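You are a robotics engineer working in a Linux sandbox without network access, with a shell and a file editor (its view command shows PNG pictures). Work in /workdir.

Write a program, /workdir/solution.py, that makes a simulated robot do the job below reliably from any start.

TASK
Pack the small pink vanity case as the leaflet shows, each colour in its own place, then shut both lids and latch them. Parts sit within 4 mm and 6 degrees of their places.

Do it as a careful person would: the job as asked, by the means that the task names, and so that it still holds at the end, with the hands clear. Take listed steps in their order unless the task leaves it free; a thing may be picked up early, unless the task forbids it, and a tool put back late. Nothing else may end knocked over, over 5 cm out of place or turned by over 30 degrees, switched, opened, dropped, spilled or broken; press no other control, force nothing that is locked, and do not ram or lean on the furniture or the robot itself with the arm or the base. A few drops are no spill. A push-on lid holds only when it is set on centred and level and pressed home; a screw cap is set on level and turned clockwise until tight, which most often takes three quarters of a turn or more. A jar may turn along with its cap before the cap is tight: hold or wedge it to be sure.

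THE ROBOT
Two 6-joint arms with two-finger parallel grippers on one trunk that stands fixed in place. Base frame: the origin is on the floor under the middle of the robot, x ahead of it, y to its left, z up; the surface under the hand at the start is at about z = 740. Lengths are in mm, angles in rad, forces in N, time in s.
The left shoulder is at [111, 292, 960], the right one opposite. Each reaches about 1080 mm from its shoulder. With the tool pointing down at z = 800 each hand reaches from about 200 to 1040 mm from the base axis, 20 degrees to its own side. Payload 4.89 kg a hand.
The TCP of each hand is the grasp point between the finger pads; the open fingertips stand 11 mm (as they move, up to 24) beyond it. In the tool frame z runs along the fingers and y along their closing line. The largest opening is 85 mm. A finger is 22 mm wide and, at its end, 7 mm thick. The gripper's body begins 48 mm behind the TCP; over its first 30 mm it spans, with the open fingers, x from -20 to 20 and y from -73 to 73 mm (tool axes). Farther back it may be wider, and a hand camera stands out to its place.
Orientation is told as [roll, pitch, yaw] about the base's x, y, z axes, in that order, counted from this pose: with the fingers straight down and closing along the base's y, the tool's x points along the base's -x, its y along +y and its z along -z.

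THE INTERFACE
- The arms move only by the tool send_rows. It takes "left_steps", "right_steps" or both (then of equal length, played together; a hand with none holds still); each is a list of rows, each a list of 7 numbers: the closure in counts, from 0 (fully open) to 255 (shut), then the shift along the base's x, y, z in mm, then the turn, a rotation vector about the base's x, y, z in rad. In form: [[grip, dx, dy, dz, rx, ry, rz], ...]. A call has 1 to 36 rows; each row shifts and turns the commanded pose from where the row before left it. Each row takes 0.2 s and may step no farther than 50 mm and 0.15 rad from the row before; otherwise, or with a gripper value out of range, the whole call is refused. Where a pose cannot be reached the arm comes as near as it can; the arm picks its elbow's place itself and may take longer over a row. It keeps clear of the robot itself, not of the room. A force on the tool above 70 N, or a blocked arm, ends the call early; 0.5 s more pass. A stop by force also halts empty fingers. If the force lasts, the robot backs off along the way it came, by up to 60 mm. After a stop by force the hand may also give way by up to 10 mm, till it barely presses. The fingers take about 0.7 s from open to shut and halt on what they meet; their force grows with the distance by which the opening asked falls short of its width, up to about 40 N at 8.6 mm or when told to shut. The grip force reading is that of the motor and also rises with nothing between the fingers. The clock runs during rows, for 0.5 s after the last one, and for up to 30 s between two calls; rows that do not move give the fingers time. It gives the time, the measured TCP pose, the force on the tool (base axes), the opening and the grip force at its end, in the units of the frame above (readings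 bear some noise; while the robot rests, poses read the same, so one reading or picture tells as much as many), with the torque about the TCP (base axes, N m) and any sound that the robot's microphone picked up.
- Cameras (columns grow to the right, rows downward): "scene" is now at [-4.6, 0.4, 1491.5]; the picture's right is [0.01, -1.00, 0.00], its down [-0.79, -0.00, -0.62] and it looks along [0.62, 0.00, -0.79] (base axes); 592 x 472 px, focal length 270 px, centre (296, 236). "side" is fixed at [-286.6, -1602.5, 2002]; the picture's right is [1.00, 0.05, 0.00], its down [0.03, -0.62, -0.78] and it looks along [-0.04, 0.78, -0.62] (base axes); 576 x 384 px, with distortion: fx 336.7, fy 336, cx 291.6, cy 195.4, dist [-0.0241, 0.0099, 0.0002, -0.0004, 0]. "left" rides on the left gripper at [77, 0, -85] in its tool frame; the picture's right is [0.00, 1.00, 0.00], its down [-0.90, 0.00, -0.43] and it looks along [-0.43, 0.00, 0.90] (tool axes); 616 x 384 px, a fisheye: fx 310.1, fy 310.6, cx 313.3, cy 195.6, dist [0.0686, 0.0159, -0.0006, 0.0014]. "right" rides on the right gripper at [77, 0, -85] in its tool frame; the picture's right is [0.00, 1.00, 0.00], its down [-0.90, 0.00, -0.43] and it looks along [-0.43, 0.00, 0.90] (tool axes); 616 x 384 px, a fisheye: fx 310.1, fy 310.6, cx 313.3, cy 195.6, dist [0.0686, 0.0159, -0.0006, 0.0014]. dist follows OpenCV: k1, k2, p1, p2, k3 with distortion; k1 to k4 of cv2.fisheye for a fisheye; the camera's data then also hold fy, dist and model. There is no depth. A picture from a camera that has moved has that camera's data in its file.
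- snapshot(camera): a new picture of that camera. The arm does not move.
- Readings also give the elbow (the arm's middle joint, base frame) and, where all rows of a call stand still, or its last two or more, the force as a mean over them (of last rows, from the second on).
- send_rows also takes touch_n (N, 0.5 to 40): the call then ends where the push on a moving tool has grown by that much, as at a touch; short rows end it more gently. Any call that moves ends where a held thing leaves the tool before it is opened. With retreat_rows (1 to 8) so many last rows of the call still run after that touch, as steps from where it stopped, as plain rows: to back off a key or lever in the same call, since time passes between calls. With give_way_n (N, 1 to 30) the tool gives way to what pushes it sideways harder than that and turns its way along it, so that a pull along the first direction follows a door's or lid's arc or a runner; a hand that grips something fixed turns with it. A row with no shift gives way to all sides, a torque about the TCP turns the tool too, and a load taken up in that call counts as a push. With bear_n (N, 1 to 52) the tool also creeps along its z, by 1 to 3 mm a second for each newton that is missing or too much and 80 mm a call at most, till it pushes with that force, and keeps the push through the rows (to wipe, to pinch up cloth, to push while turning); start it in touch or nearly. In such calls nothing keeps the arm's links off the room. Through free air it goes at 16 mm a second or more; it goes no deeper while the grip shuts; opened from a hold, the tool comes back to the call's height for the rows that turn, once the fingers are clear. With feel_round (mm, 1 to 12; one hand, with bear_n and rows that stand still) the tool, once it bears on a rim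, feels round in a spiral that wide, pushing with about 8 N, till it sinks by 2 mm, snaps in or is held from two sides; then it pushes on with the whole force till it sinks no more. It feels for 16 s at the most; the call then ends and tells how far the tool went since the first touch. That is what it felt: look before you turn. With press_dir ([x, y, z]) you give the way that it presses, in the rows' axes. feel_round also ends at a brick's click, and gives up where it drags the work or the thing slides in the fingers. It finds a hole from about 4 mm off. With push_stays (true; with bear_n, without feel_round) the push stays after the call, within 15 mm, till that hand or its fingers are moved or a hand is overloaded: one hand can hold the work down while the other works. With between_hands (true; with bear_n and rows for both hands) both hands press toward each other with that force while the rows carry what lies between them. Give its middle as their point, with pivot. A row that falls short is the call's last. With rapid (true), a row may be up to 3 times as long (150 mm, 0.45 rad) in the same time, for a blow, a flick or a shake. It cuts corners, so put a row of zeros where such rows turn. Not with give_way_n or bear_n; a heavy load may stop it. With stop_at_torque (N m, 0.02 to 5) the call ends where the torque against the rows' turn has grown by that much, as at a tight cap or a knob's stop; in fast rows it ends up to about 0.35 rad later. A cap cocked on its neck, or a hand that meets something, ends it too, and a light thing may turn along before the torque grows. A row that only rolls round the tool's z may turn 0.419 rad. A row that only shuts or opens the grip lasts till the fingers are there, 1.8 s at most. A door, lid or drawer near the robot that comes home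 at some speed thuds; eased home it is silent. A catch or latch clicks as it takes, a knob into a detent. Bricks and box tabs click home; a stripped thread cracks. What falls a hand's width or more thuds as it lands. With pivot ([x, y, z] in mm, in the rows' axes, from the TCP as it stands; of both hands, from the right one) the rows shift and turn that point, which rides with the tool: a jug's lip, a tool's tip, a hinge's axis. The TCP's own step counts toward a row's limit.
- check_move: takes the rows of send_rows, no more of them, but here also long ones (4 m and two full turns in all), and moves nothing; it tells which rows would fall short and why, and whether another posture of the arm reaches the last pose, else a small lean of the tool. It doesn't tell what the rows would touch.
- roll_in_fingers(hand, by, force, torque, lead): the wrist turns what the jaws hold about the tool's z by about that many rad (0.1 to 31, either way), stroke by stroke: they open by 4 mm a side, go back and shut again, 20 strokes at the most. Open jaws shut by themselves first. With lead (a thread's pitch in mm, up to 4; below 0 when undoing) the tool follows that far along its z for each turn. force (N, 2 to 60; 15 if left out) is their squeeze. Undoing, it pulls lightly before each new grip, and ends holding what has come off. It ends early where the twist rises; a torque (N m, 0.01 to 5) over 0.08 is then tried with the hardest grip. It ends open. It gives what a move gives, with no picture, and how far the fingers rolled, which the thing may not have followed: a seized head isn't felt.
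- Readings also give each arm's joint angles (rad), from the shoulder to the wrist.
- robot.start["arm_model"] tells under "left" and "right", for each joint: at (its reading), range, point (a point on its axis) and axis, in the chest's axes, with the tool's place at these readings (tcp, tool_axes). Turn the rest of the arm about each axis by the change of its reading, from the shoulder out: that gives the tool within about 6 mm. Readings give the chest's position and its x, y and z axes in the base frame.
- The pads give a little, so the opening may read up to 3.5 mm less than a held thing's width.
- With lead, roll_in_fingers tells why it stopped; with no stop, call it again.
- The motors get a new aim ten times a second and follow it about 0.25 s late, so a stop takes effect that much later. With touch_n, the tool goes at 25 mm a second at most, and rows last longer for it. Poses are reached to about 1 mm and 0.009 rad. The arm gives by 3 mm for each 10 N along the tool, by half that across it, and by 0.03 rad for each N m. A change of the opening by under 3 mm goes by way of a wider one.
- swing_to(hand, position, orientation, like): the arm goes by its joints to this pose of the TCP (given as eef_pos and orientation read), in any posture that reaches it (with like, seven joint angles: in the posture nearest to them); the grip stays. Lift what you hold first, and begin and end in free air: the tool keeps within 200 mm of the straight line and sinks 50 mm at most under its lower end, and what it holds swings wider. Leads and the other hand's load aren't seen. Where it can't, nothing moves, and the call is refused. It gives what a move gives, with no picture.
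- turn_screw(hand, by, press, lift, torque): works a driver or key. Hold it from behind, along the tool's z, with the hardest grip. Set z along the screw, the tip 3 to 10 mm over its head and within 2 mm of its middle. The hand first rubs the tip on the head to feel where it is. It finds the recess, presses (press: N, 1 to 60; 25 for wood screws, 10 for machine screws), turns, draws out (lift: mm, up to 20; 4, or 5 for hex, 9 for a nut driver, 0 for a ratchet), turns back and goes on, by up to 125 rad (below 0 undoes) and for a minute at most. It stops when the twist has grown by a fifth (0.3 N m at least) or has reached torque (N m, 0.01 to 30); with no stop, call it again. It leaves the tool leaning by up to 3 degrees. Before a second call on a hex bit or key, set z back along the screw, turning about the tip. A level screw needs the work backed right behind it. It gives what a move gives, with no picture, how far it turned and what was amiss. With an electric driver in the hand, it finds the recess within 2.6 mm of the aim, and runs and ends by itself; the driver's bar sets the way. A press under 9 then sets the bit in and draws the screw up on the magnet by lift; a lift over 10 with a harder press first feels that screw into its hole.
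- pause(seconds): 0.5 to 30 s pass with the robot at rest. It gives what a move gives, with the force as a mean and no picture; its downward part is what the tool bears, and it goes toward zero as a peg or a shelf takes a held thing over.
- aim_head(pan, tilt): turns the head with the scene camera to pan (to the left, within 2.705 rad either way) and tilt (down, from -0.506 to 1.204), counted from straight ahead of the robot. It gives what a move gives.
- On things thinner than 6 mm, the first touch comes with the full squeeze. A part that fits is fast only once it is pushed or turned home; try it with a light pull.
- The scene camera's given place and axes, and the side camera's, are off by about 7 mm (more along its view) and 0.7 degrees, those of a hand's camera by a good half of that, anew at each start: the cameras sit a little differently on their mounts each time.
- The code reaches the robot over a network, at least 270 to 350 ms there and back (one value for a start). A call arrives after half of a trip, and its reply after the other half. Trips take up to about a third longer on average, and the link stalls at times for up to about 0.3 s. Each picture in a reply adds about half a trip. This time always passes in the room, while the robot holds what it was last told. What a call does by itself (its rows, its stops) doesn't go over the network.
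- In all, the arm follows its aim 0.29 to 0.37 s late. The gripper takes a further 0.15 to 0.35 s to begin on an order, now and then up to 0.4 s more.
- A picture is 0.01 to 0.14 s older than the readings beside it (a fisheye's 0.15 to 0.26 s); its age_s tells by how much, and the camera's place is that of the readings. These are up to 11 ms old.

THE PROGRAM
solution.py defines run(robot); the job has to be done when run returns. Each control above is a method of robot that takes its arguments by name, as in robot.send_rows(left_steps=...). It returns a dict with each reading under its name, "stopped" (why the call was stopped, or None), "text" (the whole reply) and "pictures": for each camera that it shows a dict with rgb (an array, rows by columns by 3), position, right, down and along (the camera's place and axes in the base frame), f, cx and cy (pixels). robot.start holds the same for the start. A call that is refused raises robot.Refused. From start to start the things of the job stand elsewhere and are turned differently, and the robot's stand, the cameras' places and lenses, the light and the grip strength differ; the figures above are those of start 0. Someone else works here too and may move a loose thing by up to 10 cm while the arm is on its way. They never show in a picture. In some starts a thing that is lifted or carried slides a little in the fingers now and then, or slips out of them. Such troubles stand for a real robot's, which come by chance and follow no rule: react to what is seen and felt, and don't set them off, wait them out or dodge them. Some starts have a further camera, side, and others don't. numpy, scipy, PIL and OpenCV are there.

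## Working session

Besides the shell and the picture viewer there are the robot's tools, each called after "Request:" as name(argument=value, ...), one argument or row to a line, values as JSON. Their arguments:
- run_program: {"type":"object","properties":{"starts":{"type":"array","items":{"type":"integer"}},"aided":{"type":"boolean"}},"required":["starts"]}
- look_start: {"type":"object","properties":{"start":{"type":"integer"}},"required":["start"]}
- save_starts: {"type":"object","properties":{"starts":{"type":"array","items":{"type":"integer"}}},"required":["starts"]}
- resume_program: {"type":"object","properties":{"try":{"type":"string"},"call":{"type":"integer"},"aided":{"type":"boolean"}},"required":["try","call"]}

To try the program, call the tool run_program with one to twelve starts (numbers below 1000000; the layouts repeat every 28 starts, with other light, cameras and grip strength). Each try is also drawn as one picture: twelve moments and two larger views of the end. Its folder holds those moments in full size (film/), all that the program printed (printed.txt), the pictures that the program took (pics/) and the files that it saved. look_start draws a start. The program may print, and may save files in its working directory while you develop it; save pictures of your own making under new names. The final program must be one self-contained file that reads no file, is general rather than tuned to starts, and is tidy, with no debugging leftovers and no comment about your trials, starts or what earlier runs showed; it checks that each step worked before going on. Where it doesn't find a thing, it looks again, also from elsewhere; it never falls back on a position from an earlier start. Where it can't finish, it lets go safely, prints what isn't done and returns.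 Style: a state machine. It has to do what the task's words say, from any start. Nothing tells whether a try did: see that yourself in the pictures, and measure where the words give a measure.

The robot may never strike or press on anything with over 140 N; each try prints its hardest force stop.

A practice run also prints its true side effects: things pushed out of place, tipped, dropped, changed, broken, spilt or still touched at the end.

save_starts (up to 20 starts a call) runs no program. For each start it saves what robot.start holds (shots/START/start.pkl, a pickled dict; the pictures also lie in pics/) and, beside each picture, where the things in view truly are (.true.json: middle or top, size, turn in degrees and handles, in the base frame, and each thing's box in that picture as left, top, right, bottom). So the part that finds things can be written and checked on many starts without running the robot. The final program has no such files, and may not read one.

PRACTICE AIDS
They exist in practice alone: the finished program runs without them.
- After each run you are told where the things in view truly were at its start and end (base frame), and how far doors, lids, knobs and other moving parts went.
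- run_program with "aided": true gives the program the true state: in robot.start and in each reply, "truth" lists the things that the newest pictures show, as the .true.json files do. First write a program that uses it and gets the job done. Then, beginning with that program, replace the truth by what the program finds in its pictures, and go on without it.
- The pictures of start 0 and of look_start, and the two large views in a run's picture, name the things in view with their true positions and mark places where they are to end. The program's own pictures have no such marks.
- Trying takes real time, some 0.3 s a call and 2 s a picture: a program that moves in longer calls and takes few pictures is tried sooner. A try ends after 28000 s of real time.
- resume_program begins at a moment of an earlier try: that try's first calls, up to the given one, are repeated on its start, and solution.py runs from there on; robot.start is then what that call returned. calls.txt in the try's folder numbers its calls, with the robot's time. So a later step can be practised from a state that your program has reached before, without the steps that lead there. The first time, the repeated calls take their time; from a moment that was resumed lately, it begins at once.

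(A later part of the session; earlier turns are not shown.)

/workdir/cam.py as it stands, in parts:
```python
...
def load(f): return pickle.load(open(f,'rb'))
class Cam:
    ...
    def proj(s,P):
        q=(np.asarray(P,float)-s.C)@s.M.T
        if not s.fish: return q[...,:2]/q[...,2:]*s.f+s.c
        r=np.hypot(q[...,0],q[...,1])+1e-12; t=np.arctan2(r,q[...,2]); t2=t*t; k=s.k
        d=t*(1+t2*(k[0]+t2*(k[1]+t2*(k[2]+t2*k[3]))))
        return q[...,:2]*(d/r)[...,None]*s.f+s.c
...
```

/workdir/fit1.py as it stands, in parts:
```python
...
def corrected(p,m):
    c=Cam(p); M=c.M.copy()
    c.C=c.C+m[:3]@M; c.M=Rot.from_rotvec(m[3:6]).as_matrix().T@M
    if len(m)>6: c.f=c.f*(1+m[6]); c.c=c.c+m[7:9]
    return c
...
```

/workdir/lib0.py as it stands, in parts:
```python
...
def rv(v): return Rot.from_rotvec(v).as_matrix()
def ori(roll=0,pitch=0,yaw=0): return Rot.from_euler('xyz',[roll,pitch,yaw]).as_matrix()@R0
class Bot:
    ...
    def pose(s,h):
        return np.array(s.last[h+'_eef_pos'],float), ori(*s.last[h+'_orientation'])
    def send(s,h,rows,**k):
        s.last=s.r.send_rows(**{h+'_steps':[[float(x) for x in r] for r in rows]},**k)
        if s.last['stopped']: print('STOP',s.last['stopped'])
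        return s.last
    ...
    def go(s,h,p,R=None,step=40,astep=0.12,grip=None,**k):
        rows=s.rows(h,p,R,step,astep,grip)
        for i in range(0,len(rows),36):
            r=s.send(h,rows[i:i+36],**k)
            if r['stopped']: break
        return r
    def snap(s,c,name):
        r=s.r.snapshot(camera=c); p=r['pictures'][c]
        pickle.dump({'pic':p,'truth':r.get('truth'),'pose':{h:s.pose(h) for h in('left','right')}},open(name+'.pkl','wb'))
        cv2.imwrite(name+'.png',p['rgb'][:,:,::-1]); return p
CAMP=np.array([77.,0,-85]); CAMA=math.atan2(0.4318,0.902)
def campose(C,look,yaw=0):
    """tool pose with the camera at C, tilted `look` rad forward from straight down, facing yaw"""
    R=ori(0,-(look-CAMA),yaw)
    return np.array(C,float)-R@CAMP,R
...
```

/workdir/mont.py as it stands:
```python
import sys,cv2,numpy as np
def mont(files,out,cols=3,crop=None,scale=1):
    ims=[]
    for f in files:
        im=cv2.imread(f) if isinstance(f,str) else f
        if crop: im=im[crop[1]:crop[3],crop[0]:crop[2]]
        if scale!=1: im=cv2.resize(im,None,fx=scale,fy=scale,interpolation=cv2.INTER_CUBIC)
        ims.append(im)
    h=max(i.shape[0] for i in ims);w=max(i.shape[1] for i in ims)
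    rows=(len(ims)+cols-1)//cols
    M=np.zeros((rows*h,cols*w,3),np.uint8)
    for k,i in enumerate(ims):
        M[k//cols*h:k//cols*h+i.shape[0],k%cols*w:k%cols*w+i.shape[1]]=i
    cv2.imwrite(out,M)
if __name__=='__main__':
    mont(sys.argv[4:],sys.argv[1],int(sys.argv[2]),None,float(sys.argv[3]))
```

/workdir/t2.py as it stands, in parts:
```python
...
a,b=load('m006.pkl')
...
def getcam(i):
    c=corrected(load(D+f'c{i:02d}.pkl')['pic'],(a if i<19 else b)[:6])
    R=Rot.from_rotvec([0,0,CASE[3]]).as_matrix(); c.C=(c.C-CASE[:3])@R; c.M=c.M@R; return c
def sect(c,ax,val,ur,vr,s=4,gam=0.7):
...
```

View /workdir/v/a.png

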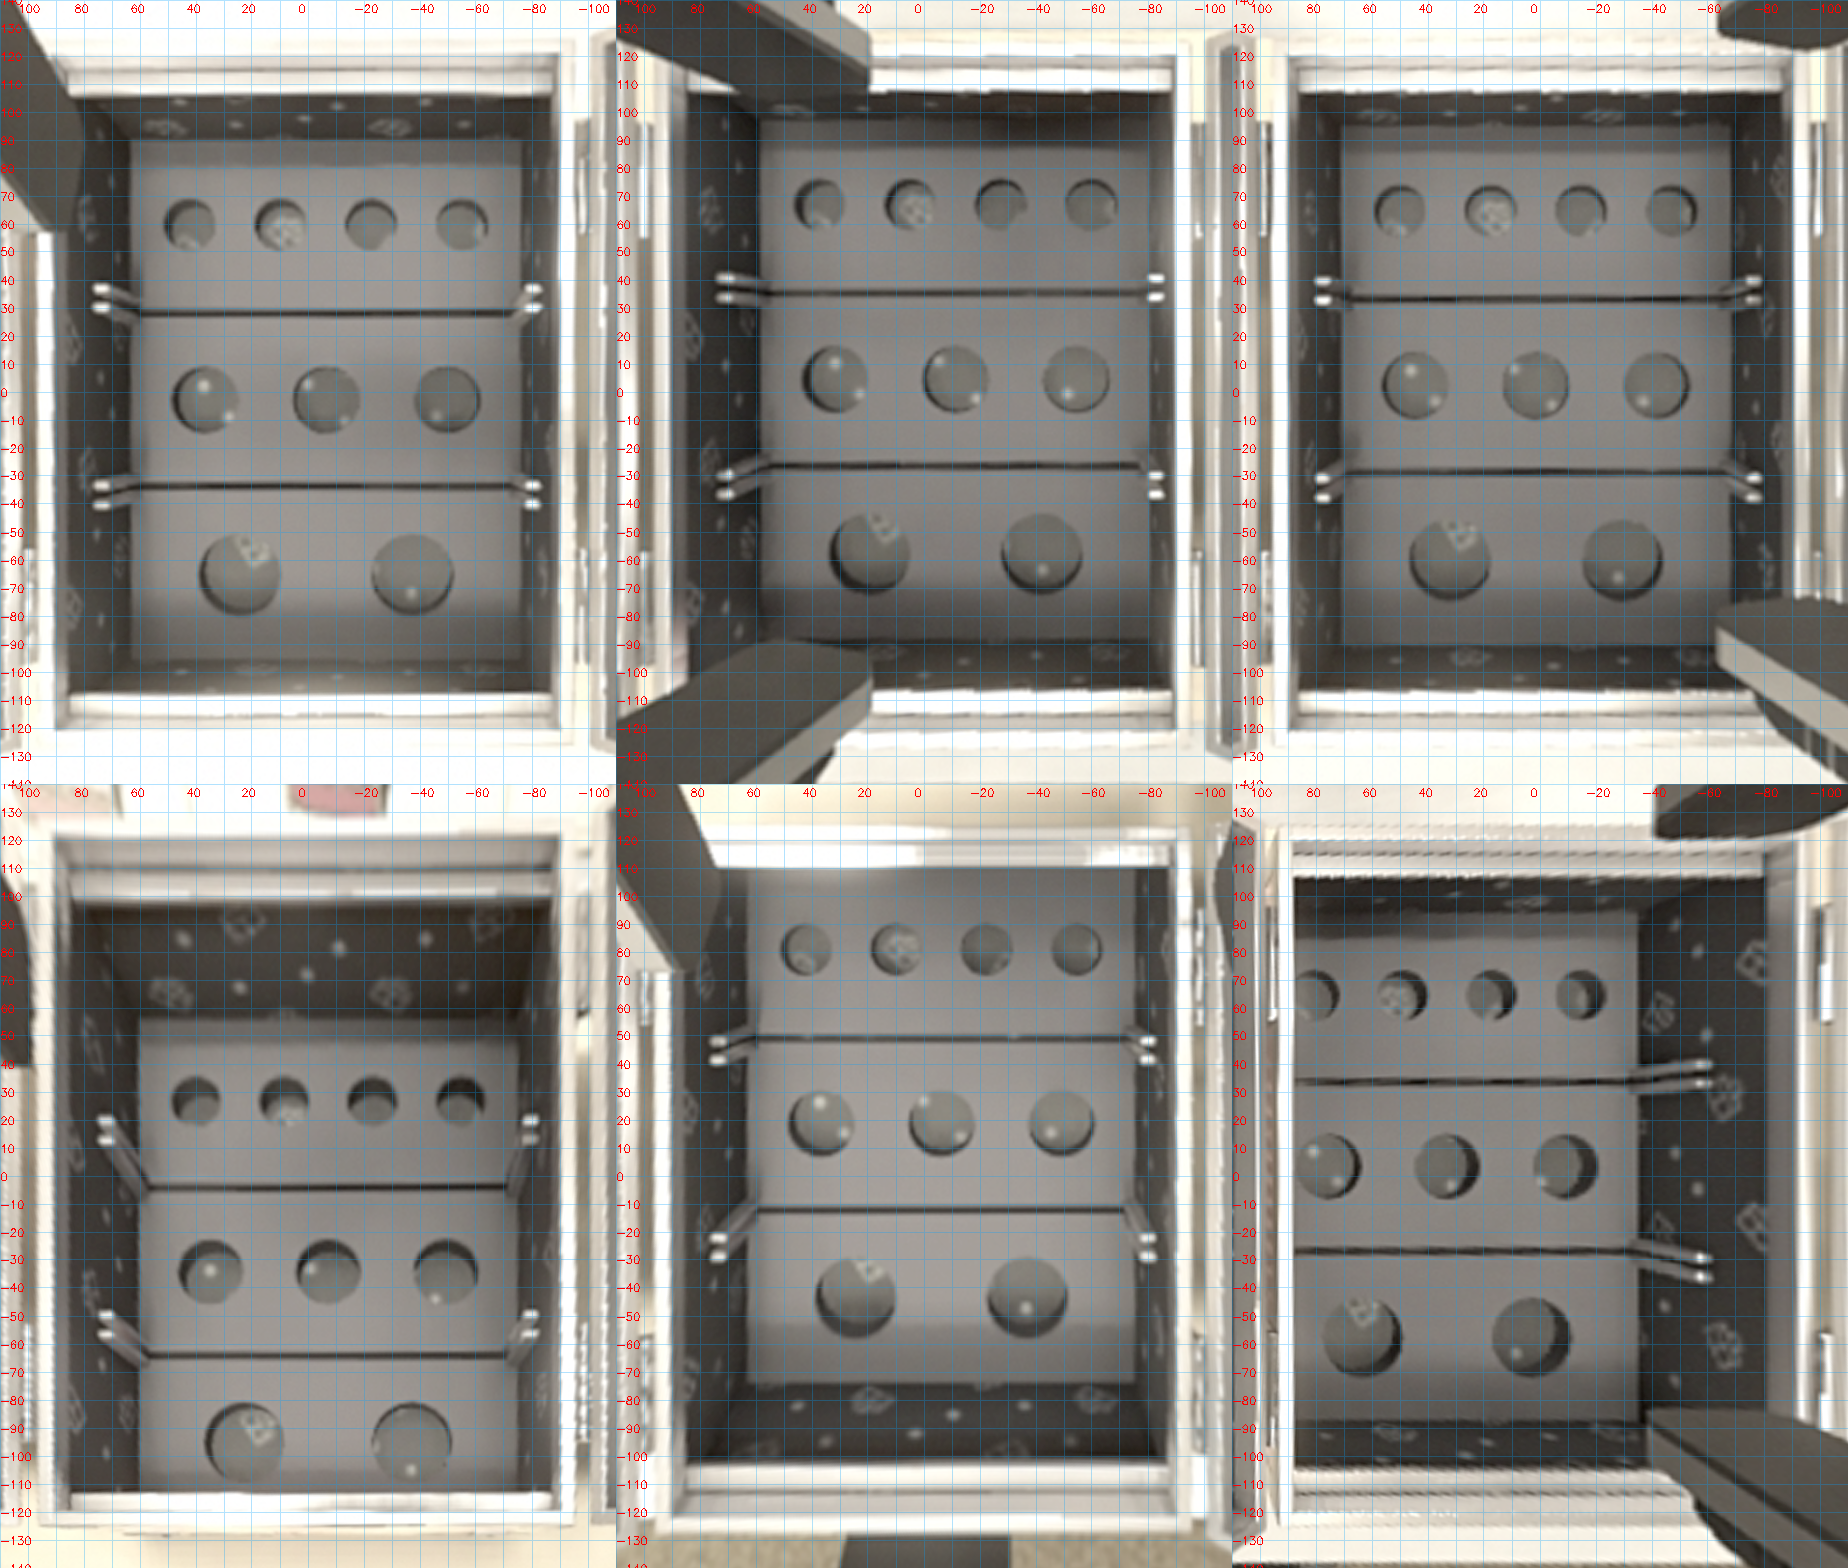

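```bash
cd /workdir; cat > t3.py <<'E'
from t2 import *
np.set_printoptions(precision=1,suppress=True)
def T(obs):
    cams=[getcam(i) for i,_ in obs]; return tri(cams,[c.proj(np.array(p,float)) for c,(_,p) in zip(cams,obs)])
def S(k,x,y):
    col,row=k%3,k//3
    return ([0,1,5,4,8,21][k],[140-(y-row*784)/2.8,110-(x-col*616)/2.8,840])
print('guide back R outer',T([S(0,533,289),S(1,1156,278),S(2,1753,281),S(3,531,1121),S(4,1148,1041),S(5,1703,1065)]))
print('guide back R inner',T([S(0,533,308),S(1,1156,297),S(2,1753,300),S(3,531,1139),S(4,1148,1059),S(5,1703,1083)]))
print('guide fr L outer',T([S(0,101,505),S(1,725,494),S(2,1323,497),S(3,106,1333),S(4,718,1256)]))
print('guide fr L inner',T([S(0,101,486),S(1,725,475),S(2,1323,478),S(3,106,1315),S(4,718,1238)]))
print('ledge back',T([S(3,320,900),S(4,940,869)]),T([S(3,320,1493),S(4,940,1462)]))
print('rim corner',T([S(0,558,55),S(1,1174,57),S(2,1790,56),S(3,558,835)]))
print('foam corner',T([S(0,521,140),S(1,1147,120),S(3,513,1020),S(5,1638,912)]))
ims=[sect(getcam(26),0,-126,(1,240,-110),(2,950,740),3.4),sect(getcam(17),0,-126,(1,110,-240),(2,950,740),3.4)]
mont(ims,'v/a.png',1)
E
python3 t3.py
```

```text
guide back R outer (array([ 43.6, -87.6, 805.1]), [array([-0.1,  0.1]), array([-0.1,  0.1]), array([-0.,  0.]), array([ 0.1, -0.2]), array([ 0., -0.]), array([0. , 0.1])])
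guide back R inner (array([ 36. , -87.6, 805.1]), [array([-0.1,  0.3]), array([-0.2,  0.1]), array([0.1, 0. ]), array([ 0. , -0.3]), array([ 0.1, -0.3]), array([-0.1,  0.1])])
guide fr L outer (array([-44.1,  87.4, 805.8]), [array([-0.3,  0.2]), array([-0.1,  0.1]), array([ 0. , -0.4]), array([-0.1, -0.1]), array([-0.1, -0.3])])
guide fr L inner (array([-36.5,  87.4, 805.8]), [array([-0.3,  0.1]), array([-0. ,  0.1]), array([-0.1, -0.4]), array([-0.1,  0. ]), array([-0., -0.])])
ledge back (array([111. ,  -3.9, 828. ]), [array([-0.8, -0. ]), array([ 1., -0.])]) (array([-111.9,   -3.8,  827. ]), [array([-1.2, -0. ]), array([ 0.9, -0.1])])
rim corner (array([119. , -88.7, 842.4]), [array([ 0.1, -0.2]), array([-0.3,  0.3]), array([-0.1,  0.3]), array([-0. , -0.1])])
foam corner (array([119.5, -89.1, 766. ]), [array([ 0.8, -0. ]), array([ 0.2, -0.2]), array([-0.7,  0.4]), array([-0.1, -0.3])])
```

View /workdir/v/a.png

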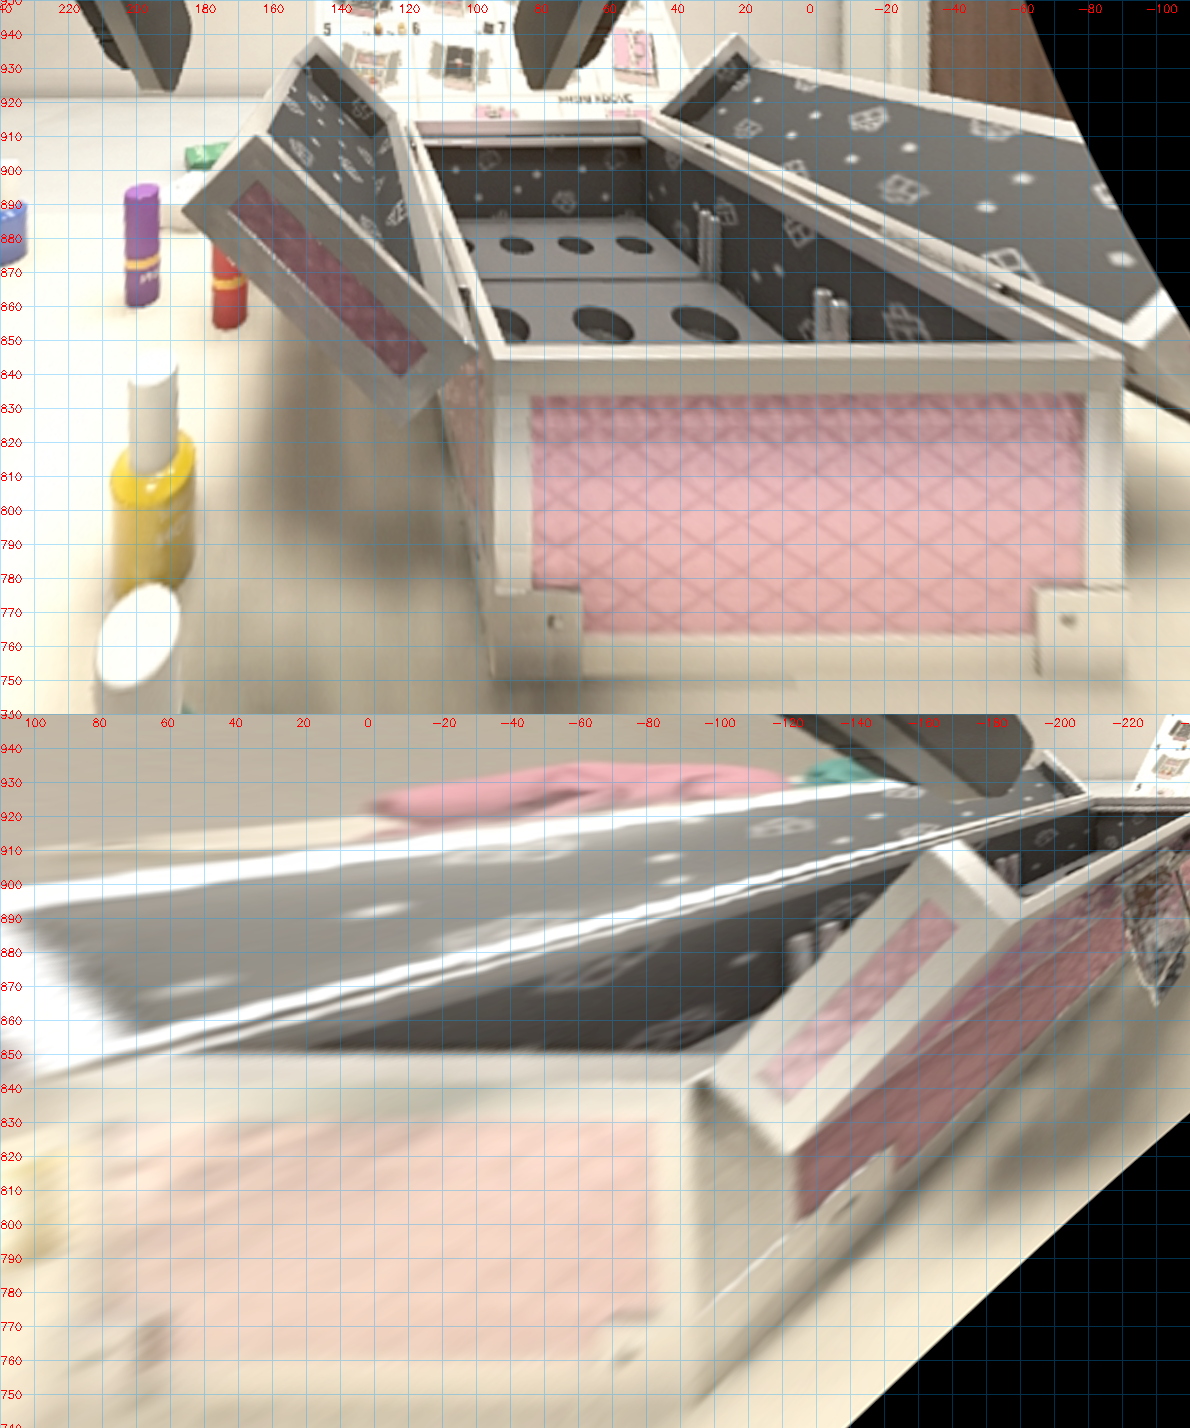

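```bash
cd /workdir; cp lib0.py solution.py; cat >> solution.py <<'E'
np.set_printoptions(precision=2,suppress=True)
def run(robot):
    b=Bot(robot); h='right'
    cp,cR=b.pose(h)
    def err(tag):
        p,R=b.pose(h); print(tag,'t',b.last['t'],'e',p-cp,1000*Rot.from_matrix(R@cR.T).as_rotvec())
    def to(p,R,tag,**k):
        nonlocal cp,cR
        rows=b.rows(h,p,R,frm=(cp,cR)); b.send(h,rows,**k); cp,cR=np.array(p,float),R; err(tag)
    def cam():
        q=robot.snapshot(camera=h)['pictures'][h]; M=np.array([q['right'],q['down'],q['along']])
        s,c=math.sin(CAMA),math.cos(CAMA); R=M.T@np.array([[0,1,0],[-c,0,-s],[-s,0,c]]); p=q['position']-R@CAMP
        print('   cam e',p-cp,1000*Rot.from_matrix(R@cR.T).as_rotvec())
    Y=ori(0,0,1.57)
    to([570,-45,1000],Y,'big'); cam()
    b.last=robot.pause(seconds=.5);err('pause');cam()
    b.last=robot.pause(seconds=.5);err('pause')
    to([570,-45,900],Y,'down');cam()
    b.last=robot.pause(seconds=.5);err('pause');cam()
    for d in [(.3,0,0),(.3,0,0),(.3,0,0),(-.3,0,0),(-.3,0,0),(-.3,0,0),(-1,0,0),(1,0,0),(0,.5,0),(0,.5,0),(0,-.5,0),(0,-.5,0),(0,0,-5),(0,0,-5),(0,0,-20),(0,0,5),(0,0,-5)]:
        to(cp+d,cR,str(d))
    cam()
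    for a in [.003,.003,.003,-.003,-.003,-.003,-.01,.01]:
        to(cp,rv([0,0,a])@cR,'yaw %g'%a)
    cam()
    to([570,-45,1000],Y,'up');to([480,-600,1000],ori(),'away')
    for g in [0,40,80,120,160,200,230,255]:
        b.send(h,[[g,0,0,0,0,0,0]]); b.grip[h]=g
        print(g,b.last['right_opening'],b.last['right_finger_force'],b.last['t'])
        b.snap(h,f'g{g}')
        to([480,-600,772],ori(),'pre')
        r=b.send(h,[[g,0,0,-2,0,0,0]]*15,touch_n=3)
        print('   touch',r['right_eef_pos'],r['right_ft_force'],r['right_opening'],r['t'],r['text'][:200].split('\n')[0]);
        cp,cR=b.pose(h); to([480,-600,800],ori(),'up')
    print(r['text'])
E
```

```text
(no output)
```

Request:
run_program(
  starts=[0],
  aided=true,
)

```text
start 0: the program ran to its end; ended at 111 s after 78 calls; force stops 0; side effects: none; picture: runs/007_start0/film.png
truly, at the start (base frame, mm): case divider middle [646.0, -367.0, 776.0], turned -90.0 degrees; case divider middle [684.0, -367.0, 776.0], turned -90.0 degrees; matte lip colour middle [565.0, 168.0, 782.0], turned -179.0 degrees; matte lip colour middle [520.0, 482.0, 776.0], turned 51.0 degrees; matte lip colour middle [585.0, 230.0, 782.0], turned -17.0 degrees; matte lip colour middle [619.0, 164.0, 782.0], turned 158.0 degrees; nail lacquer middle [365.0, 138.0, 782.0], turned 94.0 degrees; nail lacquer middle [438.0, 164.0, 782.0], turned -16.0 degrees; nail lacquer middle [633.0, 353.0, 782.0], turned -172.0 degrees; skin tint middle [465.0, 287.0, 782.0], turned -5.0 degrees; skin tint middle [496.0, 460.0, 758.0], turned 179.0 degrees; small lift-out tray middle [508.0, -386.0, 766.0], turned 89.0 degrees; wispy lash box middle [827.0, 234.0, 750.0], turned -156.0 degrees; cotton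 pad box middle [715.0, 236.0, 755.0], turned 83.0 degrees; brow palette middle [421.0, 481.0, 750.0], turned -82.0 degrees; hoop earring box middle [637.0, 434.0, 754.0], turned -153.0 degrees
truly, at the end (base frame, mm): case divider middle [646.0, -367.0, 776.0], turned -90.0 degrees; case divider middle [684.0, -367.0, 776.0], turned -90.0 degrees; matte lip colour middle [565.0, 168.0, 782.0], turned -179.0 degrees; matte lip colour middle [520.0, 482.0, 776.0], turned 51.0 degrees; matte lip colour middle [585.0, 230.0, 782.0], turned -17.0 degrees; matte lip colour middle [619.0, 164.0, 782.0], turned 158.0 degrees; nail lacquer middle [365.0, 138.0, 782.0], turned 94.0 degrees; nail lacquer middle [438.0, 164.0, 782.0], turned -16.0 degrees; nail lacquer middle [633.0, 353.0, 782.0], turned -172.0 degrees; skin tint middle [465.0, 287.0, 782.0], turned -5.0 degrees; skin tint middle [496.0, 460.0, 758.0], turned 179.0 degrees; small lift-out tray middle [508.0, -386.0, 766.0], turned 89.0 degrees; wispy lash box middle [827.0, 234.0, 750.0], turned -156.0 degrees; cotton pad box middle [715.0, 236.0, 755.0], turned 83.0 degrees; brow palette middle [421.0, 481.0, 750.0], turned -82.0 degrees; hoop earring box middle [637.0, 434.0, 754.0], turned -153.0 degrees
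ed pose now lies on the row's line, as far along as the tool got
   touch [479.3, -600.4, 761.8] [0.4, 0.1, 0.4] 45.1 81.9 t: 81.9
up t 83.2 e [-0.8 -0.3  0.3] [ 4.   -3.    2.01]
160 32.3 0.0 84.9
pre t 86.7 e [ 0.1 -0.4 -0.8] [ 5.   -2.99  2.01]
STOP stopped in row 7 (right hand): the force on the tool changed by as much as was asked; the commanded pose now lies on the row's line, as far along as the tool got
   touch [480.0, -599.6, 763.5] [-0.8, 0.6, 1.0] 32.3 88.8 t: 88.8
up t 90.1 e [-0.1  1.   1.2] [2. 0. 2.]
200 18.3 0.1 91.9
pre t 93.8 e [ 1.8  1.7 -0.8] [2. 2. 2.]
STOP stopped in row 6 (right hand): the force on the tool changed by as much as was asked; the commanded pose now lies on the row's line, as far along as the tool got
   touch [480.6, -599.5, 764.1] [0.3, 0.5, 1.0] 18.3 95.9 t: 95.9
up t 97.2 e [ 0.8 -0.8  0.8] [2. 2. 2.]
230 8.8 0.1 98.9
pre t 100.7 e [-0.2 -0.7  0.9] [2. 2. 2.]
STOP stopped in row 6 (right hand): the force on the tool changed by as much as was asked; the commanded pose now lies on the row's line, as far along as the tool got
   touch [479.6, -599.9, 764.2] [0.8, -0.2, -0.1] 8.8 102.9 t: 102.9
up t 104.1 e [-1.2 -2.9  0.4] [-7.02 -6.98 -7.02]
255 0.0 32.7 105.8
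pre t 107.6 e [-0.7 -2.1 -0.1] [-5.01 -2.98 -7.01]
STOP stopped in row 6 (right hand): the force on the tool changed by as much as was asked; the commanded pose now lies on the row's line, as far along as the tool got
   touch [479.8, -600.2, 763.9] [0.3, -1.3, 0.7] 0.0 109.7 t: 109.7
up t 110.9 e [-1.5 -0.9 -0.2] [-4.99 -5.    1.99]
t: 109.7
left_eef_pos: [622.0, 499.1, 1035.1]
left_orientation: [0.0, 0.0, 0.0]
left_ft_force: [-0.7, -0.1, -0.3]
left_moment: [0.01, -0.02, -0.02]
left_opening: 84.9
left_finger_force: 0.1
left_joint angles: [-0.379, 0.173, 0.0, 1.66, 1.833, 1.571, -0.379]
left_elbow: [129.5, 436.5, 1378.8]
right_eef_pos: [479.8, -600.2, 763.9]
right_orientation: [-0.003, -0.003, -0.007]
right_ft_force: [0.3, -1.3, 0.7]
right_moment: [0.0, 0.0, -0.01]
right_opening: 0.0
right_finger_force: 32.3
right_joint angles: [-0.702, 0.38, 0.0, 2.29, 2.676, 1.573, -0.695]
right_elbow: [185.0, -515.0, 1357.0]
right joints allow a turn about the tool's z of: [3.665, -2.269]
chest position: [0.1, -0.0, 960.0]
chest axes: [[1.0, 0.0, 0.0], [0.0, 1.0, 0.0], [0.0, 0.0, 1.0]]
head pan, tilt: [0.005, 0.906]
stopped in row 6 (right hand): the force on the tool changed by as much as was asked; the commanded pose now lies on the row's line, as far along as the tool got
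```

```bash
cd /workdir; cat $(ls -d runs/*|tail -1)/printed.txt | head -85
```

```text
big t 3.8 e [0.  0.4 0.6] [0. 4. 1.]
   cam e [-0.22  0.07  0.59] [-1.52  1.59  1.89]
pause t 5.8 e [-0.1  0.1  0.8] [-0.  4.  3.]
   cam e [-0.2  -0.02  0.59] [-1.43  1.59  1.68]
pause t 7.7 e [-0.1  0.1  0.8] [-0.  4.  3.]
down t 9.3 e [-3.1 -2.3  0.1] [-0.  4.  3.]
   cam e [-3.11 -2.52 -0.3 ] [-1.39  1.38  1.97]
pause t 11.2 e [-3.2 -2.4  0.2] [-0.  4.  3.]
   cam e [-3.11 -2.51 -0.2 ] [-1.3   1.43  1.97]
(0.3, 0, 0) t 13.2 e [-2.7 -1.7  0.2] [-0.  4.  3.]
(0.3, 0, 0) t 14.5 e [-1.5 -0.6  0.3] [-0.  4.  3.]
(0.3, 0, 0) t 15.8 e [-0.9 -0.7  1.2] [-0.  4.  3.]
(-0.3, 0, 0) t 17.0 e [-0.8 -0.6  1.1] [-0.  4.  3.]
(-0.3, 0, 0) t 18.3 e [-0.5 -0.6  1. ] [-0.  4.  3.]
(-0.3, 0, 0) t 19.6 e [-0.2 -0.7  1. ] [-0.  4.  3.]
(-1, 0, 0) t 20.9 e [-0.3 -0.4  1.1] [-0.  4.  3.]
(1, 0, 0) t 22.2 e [-0.3 -0.6  1.2] [-0.  4.  3.]
(0, 0.5, 0) t 23.5 e [-0.3  0.3  1.1] [-0.  4.  3.]
(0, 0.5, 0) t 24.8 e [-0.3 -0.2  1.1] [-0.  4.  3.]
(0, -0.5, 0) t 26.0 e [ 0.7 -0.1  1.1] [-0.  4.  3.]
(0, -0.5, 0) t 27.3 e [-0.2 -0.6  1.2] [-0.  4.  3.]
(0, 0, -5) t 28.6 e [-0.2  0.6  1.5] [-0.  4.  3.]
(0, 0, -5) t 29.8 e [-1.1 -0.5  1.6] [-0.  4.  3.]
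(0, 0, -20) t 31.2 e [ 0.9 -0.6  2.3] [-0.  4.  3.]
(0, 0, 5) t 32.4 e [ 0.6 -0.6  1.3] [-0.  4.  3.]
(0, 0, -5) t 33.7 e [ 0.1 -0.3  2.2] [-0.  4.  3.]
   cam e [ 0.26 -0.59  1.51] [-1.12  1.78  1.93]
yaw 0.003 t 35.5 e [ 0.2 -0.4  2.1] [-0.01  4.   -0.  ]
yaw 0.003 t 36.8 e [0.1 0.2 1.1] [-0.01  4.   -3.  ]
yaw 0.003 t 38.0 e [0.1 0.  1.3] [-0.04  4.    2.  ]
yaw -0.003 t 39.3 e [ 0.1 -0.1  1.2] [-0.03  4.    3.  ]
yaw -0.003 t 40.5 e [0.  0.7 1.2] [-0.01  3.   -0.  ]
yaw -0.003 t 41.8 e [0.9 0.5 1.2] [-0.  3.  3.]
yaw -0.01 t 43.0 e [0.1 0.5 1.2] [0.04 4.   4.  ]
yaw 0.01 t 44.3 e [0.1 0.6 0.4] [0. 3. 1.]
   cam e [0.37 0.49 0.49] [-1.34  1.87  1.65]
up t 46.8 e [-0.3 -2.5  1.5] [0. 2. 1.]
away t 51.1 e [2.1 1.1 0.7] [4. 2. 2.]
0 85.2 0.1 52.3
pre t 55.1 e [ 0.9 -4.8  1. ] [-0.  2.  2.]
STOP stopped in row 14 (right hand): the force on the tool changed by as much as was asked; the commanded pose now lies on the row's line, as far along as the tool got
   touch [480.7, -600.0, 750.9] [-0.7, 0.4, 0.5] 85.2 58.7 t: 58.7
up t 60.3 e [-0.4  0.7 -1.5] [-2. -0.  2.]
40 72.6 0.1 62.0
pre t 63.8 e [-0.3 -0.5 -0.6] [-0.  2.  2.]
STOP stopped in row 11 (right hand): the force on the tool changed by as much as was asked; the commanded pose now lies on the row's line, as far along as the tool got
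   touch [479.4, -600.4, 755.5] [1.1, 0.0, 1.2] 72.6 66.7 t: 66.7
up t 68.3 e [-0.2 -2.8 -0.1] [-2.01 -1.99 -7.  ]
80 58.5 0.1 70.0
pre t 71.8 e [ 1.8 -1.2 -0.1] [-2.    0.01 -7.  ]
STOP stopped in row 9 (right hand): the force on the tool changed by as much as was asked; the commanded pose now lies on the row's line, as far along as the tool got
   touch [480.5, -600.0, 759.3] [0.7, 0.7, 0.1] 58.5 74.4 t: 74.4
up t 75.9 e [-1.6  0.4  1.9] [-2. -2.  2.]
120 45.1 0.1 77.6
pre t 79.4 e [-1.9 -0.9  1.8] [-2. -0.  2.]
STOP stopped in row 8 (right hand): the force on the tool changed by as much as was asked; the commanded pose now lies on the row's line, as far along as the tool got
   touch [479.3, -600.4, 761.8] [0.4, 0.1, 0.4] 45.1 81.9 t: 81.9
up t 83.2 e [-0.8 -0.3  0.3] [ 4.   -3.    2.01]
160 32.3 0.0 84.9
pre t 86.7 e [ 0.1 -0.4 -0.8] [ 5.   -2.99  2.01]
STOP stopped in row 7 (right hand): the force on the tool changed by as much as was asked; the commanded pose now lies on the row's line, as far along as the tool got
   touch [480.0, -599.6, 763.5] [-0.8, 0.6, 1.0] 32.3 88.8 t: 88.8
up t 90.1 e [-0.1  1.   1.2] [2. 0. 2.]
200 18.3 0.1 91.9
pre t 93.8 e [ 1.8  1.7 -0.8] [2. 2. 2.]
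STOP stopped in row 6 (right hand): the force on the tool changed by as much as was asked; the commanded pose now lies on the row's line, as far along as the tool got
   touch [480.6, -599.5, 764.1] [0.3, 0.5, 1.0] 18.3 95.9 t: 95.9
up t 97.2 e [ 0.8 -0.8  0.8] [2. 2. 2.]
230 8.8 0.1 98.9
pre t 100.7 e [-0.2 -0.7  0.9] [2. 2. 2.]
STOP stopped in row 6 (right hand): the force on the tool changed by as much as was asked; the commanded pose now lies on the row's line, as far along as the tool got
   touch [479.6, -599.9, 764.2] [0.8, -0.2, -0.1] 8.8 102.9 t: 102.9
up t 104.1 e [-1.2 -2.9  0.4] [-7.02 -6.98 -7.02]
255 0.0 32.7 105.8
pre t 107.6 e [-0.7 -2.1 -0.1] [-5.01 -2.98 -7.01]
STOP stopped in row 6 (right hand): the force on the tool changed by as much as was asked; the commanded pose now lies on the row's line, as far along as the tool got
   touch [479.8, -600.2, 763.9] [0.3, -1.3, 0.7] 0.0 109.7 t: 109.7
up t 110.9 e [-1.5 -0.9 -0.2] [-4.99 -5.    1.99]
t: 109.7
left_eef_pos: [622.0, 499.1, 1035.1]
left_orientation: [0.0, 0.0, 0.0]
left_ft_force: [-0.7, -0.1, -0.3]
left_moment: [0.01, -0.02, -0.02]
left_opening: 84.9
left_finger_force: 0.1
```

```bash
cd /workdir; cp lib0.py solution.py; cat >> solution.py <<'E'
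np.set_printoptions(precision=2,suppress=True)
def run(robot):
    b=Bot(robot); h='right'
    b.go('left',[450,200,1020],ori())
    p,R=campose([450,-110,1120],1.5,1.57); b.go('right',p,R)
    robot.pause(seconds=.5); b.snap('right','g0')
    b.go('left',[450,200,1020],ori(0,0,-1.57))
    for g in (0,100,160,240):
        b.go('left',[450,200,1020],grip=g);b.last=robot.pause(seconds=1); b.snap('right',f'h{g}')
    cp,cR=b.pose(h)
    def err(tag):
        p,R=b.pose(h); print(tag,'t',b.last['t'],'e',p-cp,1000*Rot.from_matrix(R@cR.T).as_rotvec())
    cp,cR=b.pose('right')
    def to(p,R,tag,tail=[],step=40,**k):
        nonlocal cp,cR
        rows=b.rows(h,p,R,step=step,frm=(cp,cR)); b.send(h,rows+tail,**k); cp,cR=np.array(p,float),R; err(tag)
    Y=ori(0,0,1.57); Z=[[0]*7]
    b.go('left',[450,400,1050],ori())
    to([570,-45,1000],Y,'big')
    for k in range(3):
        to([570,-45,900],Y,'down')
        for i in range(3): b.send(h,Z); err('  zero')
        to([570,-45,1000],Y,'up')
        to([570,-45,900],Y,'down+4z',Z*4)
        to([570,-45,1000],Y,'up')
        to([570,-45,900],Y,'down slow10',step=10)
        for i in range(4): to(cp+[0,0,-5],Y,'  5 more',step=2.5)
        to([570+k*20,-45,1000],Y,'up')
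E
```

```text
(no output)
```

Request:
run_program(
  starts=[0],
  aided=true,
)

```text
start 0: the program ran to its end; ended at 102 s after 58 calls; force stops 0; side effects: none; picture: runs/008_start0/film.png
truly, at the start (base frame, mm): case divider middle [646.0, -367.0, 776.0], turned -90.0 degrees; case divider middle [684.0, -367.0, 776.0], turned -90.0 degrees; matte lip colour middle [565.0, 168.0, 782.0], turned -179.0 degrees; matte lip colour middle [520.0, 482.0, 776.0], turned 51.0 degrees; matte lip colour middle [585.0, 230.0, 782.0], turned -17.0 degrees; matte lip colour middle [619.0, 164.0, 782.0], turned 158.0 degrees; nail lacquer middle [365.0, 138.0, 782.0], turned 94.0 degrees; nail lacquer middle [438.0, 164.0, 782.0], turned -16.0 degrees; nail lacquer middle [633.0, 353.0, 782.0], turned -172.0 degrees; skin tint middle [465.0, 287.0, 782.0], turned -5.0 degrees; skin tint middle [496.0, 460.0, 758.0], turned 179.0 degrees; small lift-out tray middle [508.0, -386.0, 766.0], turned 89.0 degrees; wispy lash box middle [827.0, 234.0, 750.0], turned -156.0 degrees; cotton pad box middle [715.0, 236.0, 755.0], turned 83.0 degrees; brow palette middle [421.0, 481.0, 750.0], turned -82.0 degrees; hoop earring box middle [637.0, 434.0, 754.0], turned -153.0 degrees
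truly, at the end (base frame, mm): case divider middle [646.0, -367.0, 776.0], turned -90.0 degrees; case divider middle [684.0, -367.0, 776.0], turned -90.0 degrees; matte lip colour middle [565.0, 168.0, 782.0], turned -179.0 degrees; matte lip colour middle [520.0, 482.0, 776.0], turned 51.0 degrees; matte lip colour middle [585.0, 230.0, 782.0], turned -17.0 degrees; matte lip colour middle [619.0, 164.0, 782.0], turned 158.0 degrees; nail lacquer middle [365.0, 138.0, 782.0], turned 94.0 degrees; nail lacquer middle [438.0, 164.0, 782.0], turned -16.0 degrees; nail lacquer middle [633.0, 353.0, 782.0], turned -172.0 degrees; skin tint middle [465.0, 287.0, 782.0], turned -5.0 degrees; skin tint middle [496.0, 460.0, 758.0], turned 179.0 degrees; small lift-out tray middle [508.0, -386.0, 766.0], turned 89.0 degrees; wispy lash box middle [827.0, 234.0, 750.0], turned -156.0 degrees; cotton pad box middle [715.0, 236.0, 755.0], turned 83.0 degrees; brow palette middle [421.0, 481.0, 750.0], turned -82.0 degrees; hoop earring box middle [637.0, 434.0, 754.0], turned -153.0 degrees
big t 35.9 e [0.5 0.4 0.8] [-0.  1.  4.]
down t 37.5 e [ 3.6 -0.1  3. ] [-2.  1.  4.]
  zero t 38.8 e [ 3.7 -0.1  3. ] [0. 0. 4.]
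  zero t 40.0 e [ 3.7 -0.1  3. ] [0. 0. 4.]
  zero t 41.3 e [ 3.7 -0.1  3. ] [0. 0. 4.]
up t 43.0 e [-0.5 -0.8 -0.2] [0. 0. 4.]
down+4z t 45.4 e [1.1 2.3 2.3] [0. 0. 4.]
up t 47.1 e [ 0.2 -0.3  0.6] [0. 0. 4.]
down slow10 t 50.1 e [ 0.9  0.9 -0.2] [0. 0. 4.]
  5 more t 51.6 e [ 1.2  0.  -0.1] [0. 0. 4.]
  5 more t 53.1 e [0.1 0.  0.4] [0. 0. 4.]
  5 more t 54.5 e [ 0.  -0.2 -0.1] [0. 0. 4.]
  5 more t 56.0 e [ 1.  -0.1 -0.7] [0. 0. 4.]
up t 57.8 e [ 2.2  1.5 -0.1] [ 0. -2.  4.]
down t 59.4 e [-0.5  1.4 -0.7] [0. 0. 4.]
  zero t 60.7 e [-0.4  1.  -1.2] [0. 0. 4.]
  zero t 61.9 e [-0.4  1.1 -1.2] [0. 0. 4.]
  zero t 63.2 e [-0.4  1.1 -1.2] [0. 0. 4.]
up t 64.8 e [0. 2. 2.] [ 0. -2.  4.]
down+4z t 67.3 e [ 0.  -2.6 -0.5] [0. 0. 4.]
up t 69.0 e [ 0.7 -1.   0.6] [0. 0. 4.]
down slow10 t 72.0 e [-2.2  1.   0.8] [0. 0. 4.]
  5 more t 73.4 e [-1.   0.7  0.3] [0. 0. 4.]
  5 more t 74.9 e [-1.5  0.5 -0.3] [0. 0. 4.]
  5 more t 76.5 e [-0.2  0.6 -0.2] [0. 0. 4.]
  5 more t 77.9 e [-0.4  0.4 -0.2] [0. 0. 4.]
up t 79.8 e [-0.9  0.5 -0.3] [0. 0. 6.]
down t 81.5 e [ 0.7 -0.1 -0.4] [-1. -0.  4.]
  zero t 82.8 e [ 0.4 -0.3 -0.7] [0. 0. 4.]
  zero t 84.1 e [ 0.4 -0.3 -0.7] [0. 0. 4.]
  zero t 85.4 e [ 0.5 -0.3 -0.7] [0. 0. 4.]
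up t 87.0 e [-1.   1.6  0.8] [0. 0. 4.]
down+4z t 89.6 e [0.4 0.2 3. ] [0. 0. 4.]
up t 91.2 e [-0.5  0.3 -0.5] [0. 0. 4.]
down slow10 t 94.3 e [-0.9  0.8  1.1] [-1. -0.  4.]
  5 more t 95.8 e [-0.9 -0.2  0.6] [0. 0. 4.]
  5 more t 97.3 e [-0.5 -0.1  0.4] [0. 0. 4.]
  5 more t 98.8 e [-0.3  0.5  0.2] [0. 0. 4.]
  5 more t 100.2 e [-0.4  0.3 -0.6] [0. 0. 4.]
up t 102.1 e [-1.  -0.7 -0.9] [0. 0. 4.]
```

```bash
cd /workdir; cat > t4.py <<'E'
from t2 import *
ims=[]
for n in ['g0','h0','h100','h160','h240']:
    d=load(f'runs/008_start0/{n}.pkl');c=corrected(d['pic'],a[:6]);p,R=d['pose']['left']
    c.C=(c.C-p)@R;c.M=c.M@R
    if n=='g0': ims.append(sect(c,1,0,(0,130,-70),(2,-210,30),3,.5))
    else: ims.append(sect(c,0,0,(1,-100,100),(2,-210,30),3,.5))
d=load(f'runs/006_start0/c29.pkl');c=corrected(d['pic'],b[:6]);ims.append(cv2.resize(c.rgb[::-1,::-1,::-1][120:360,150:350],None,fx=3,fy=3,interpolation=cv2.INTER_CUBIC))
mont(ims,'v/a.png',3)
E
python3 t4.py
```

```text
(no output)
```

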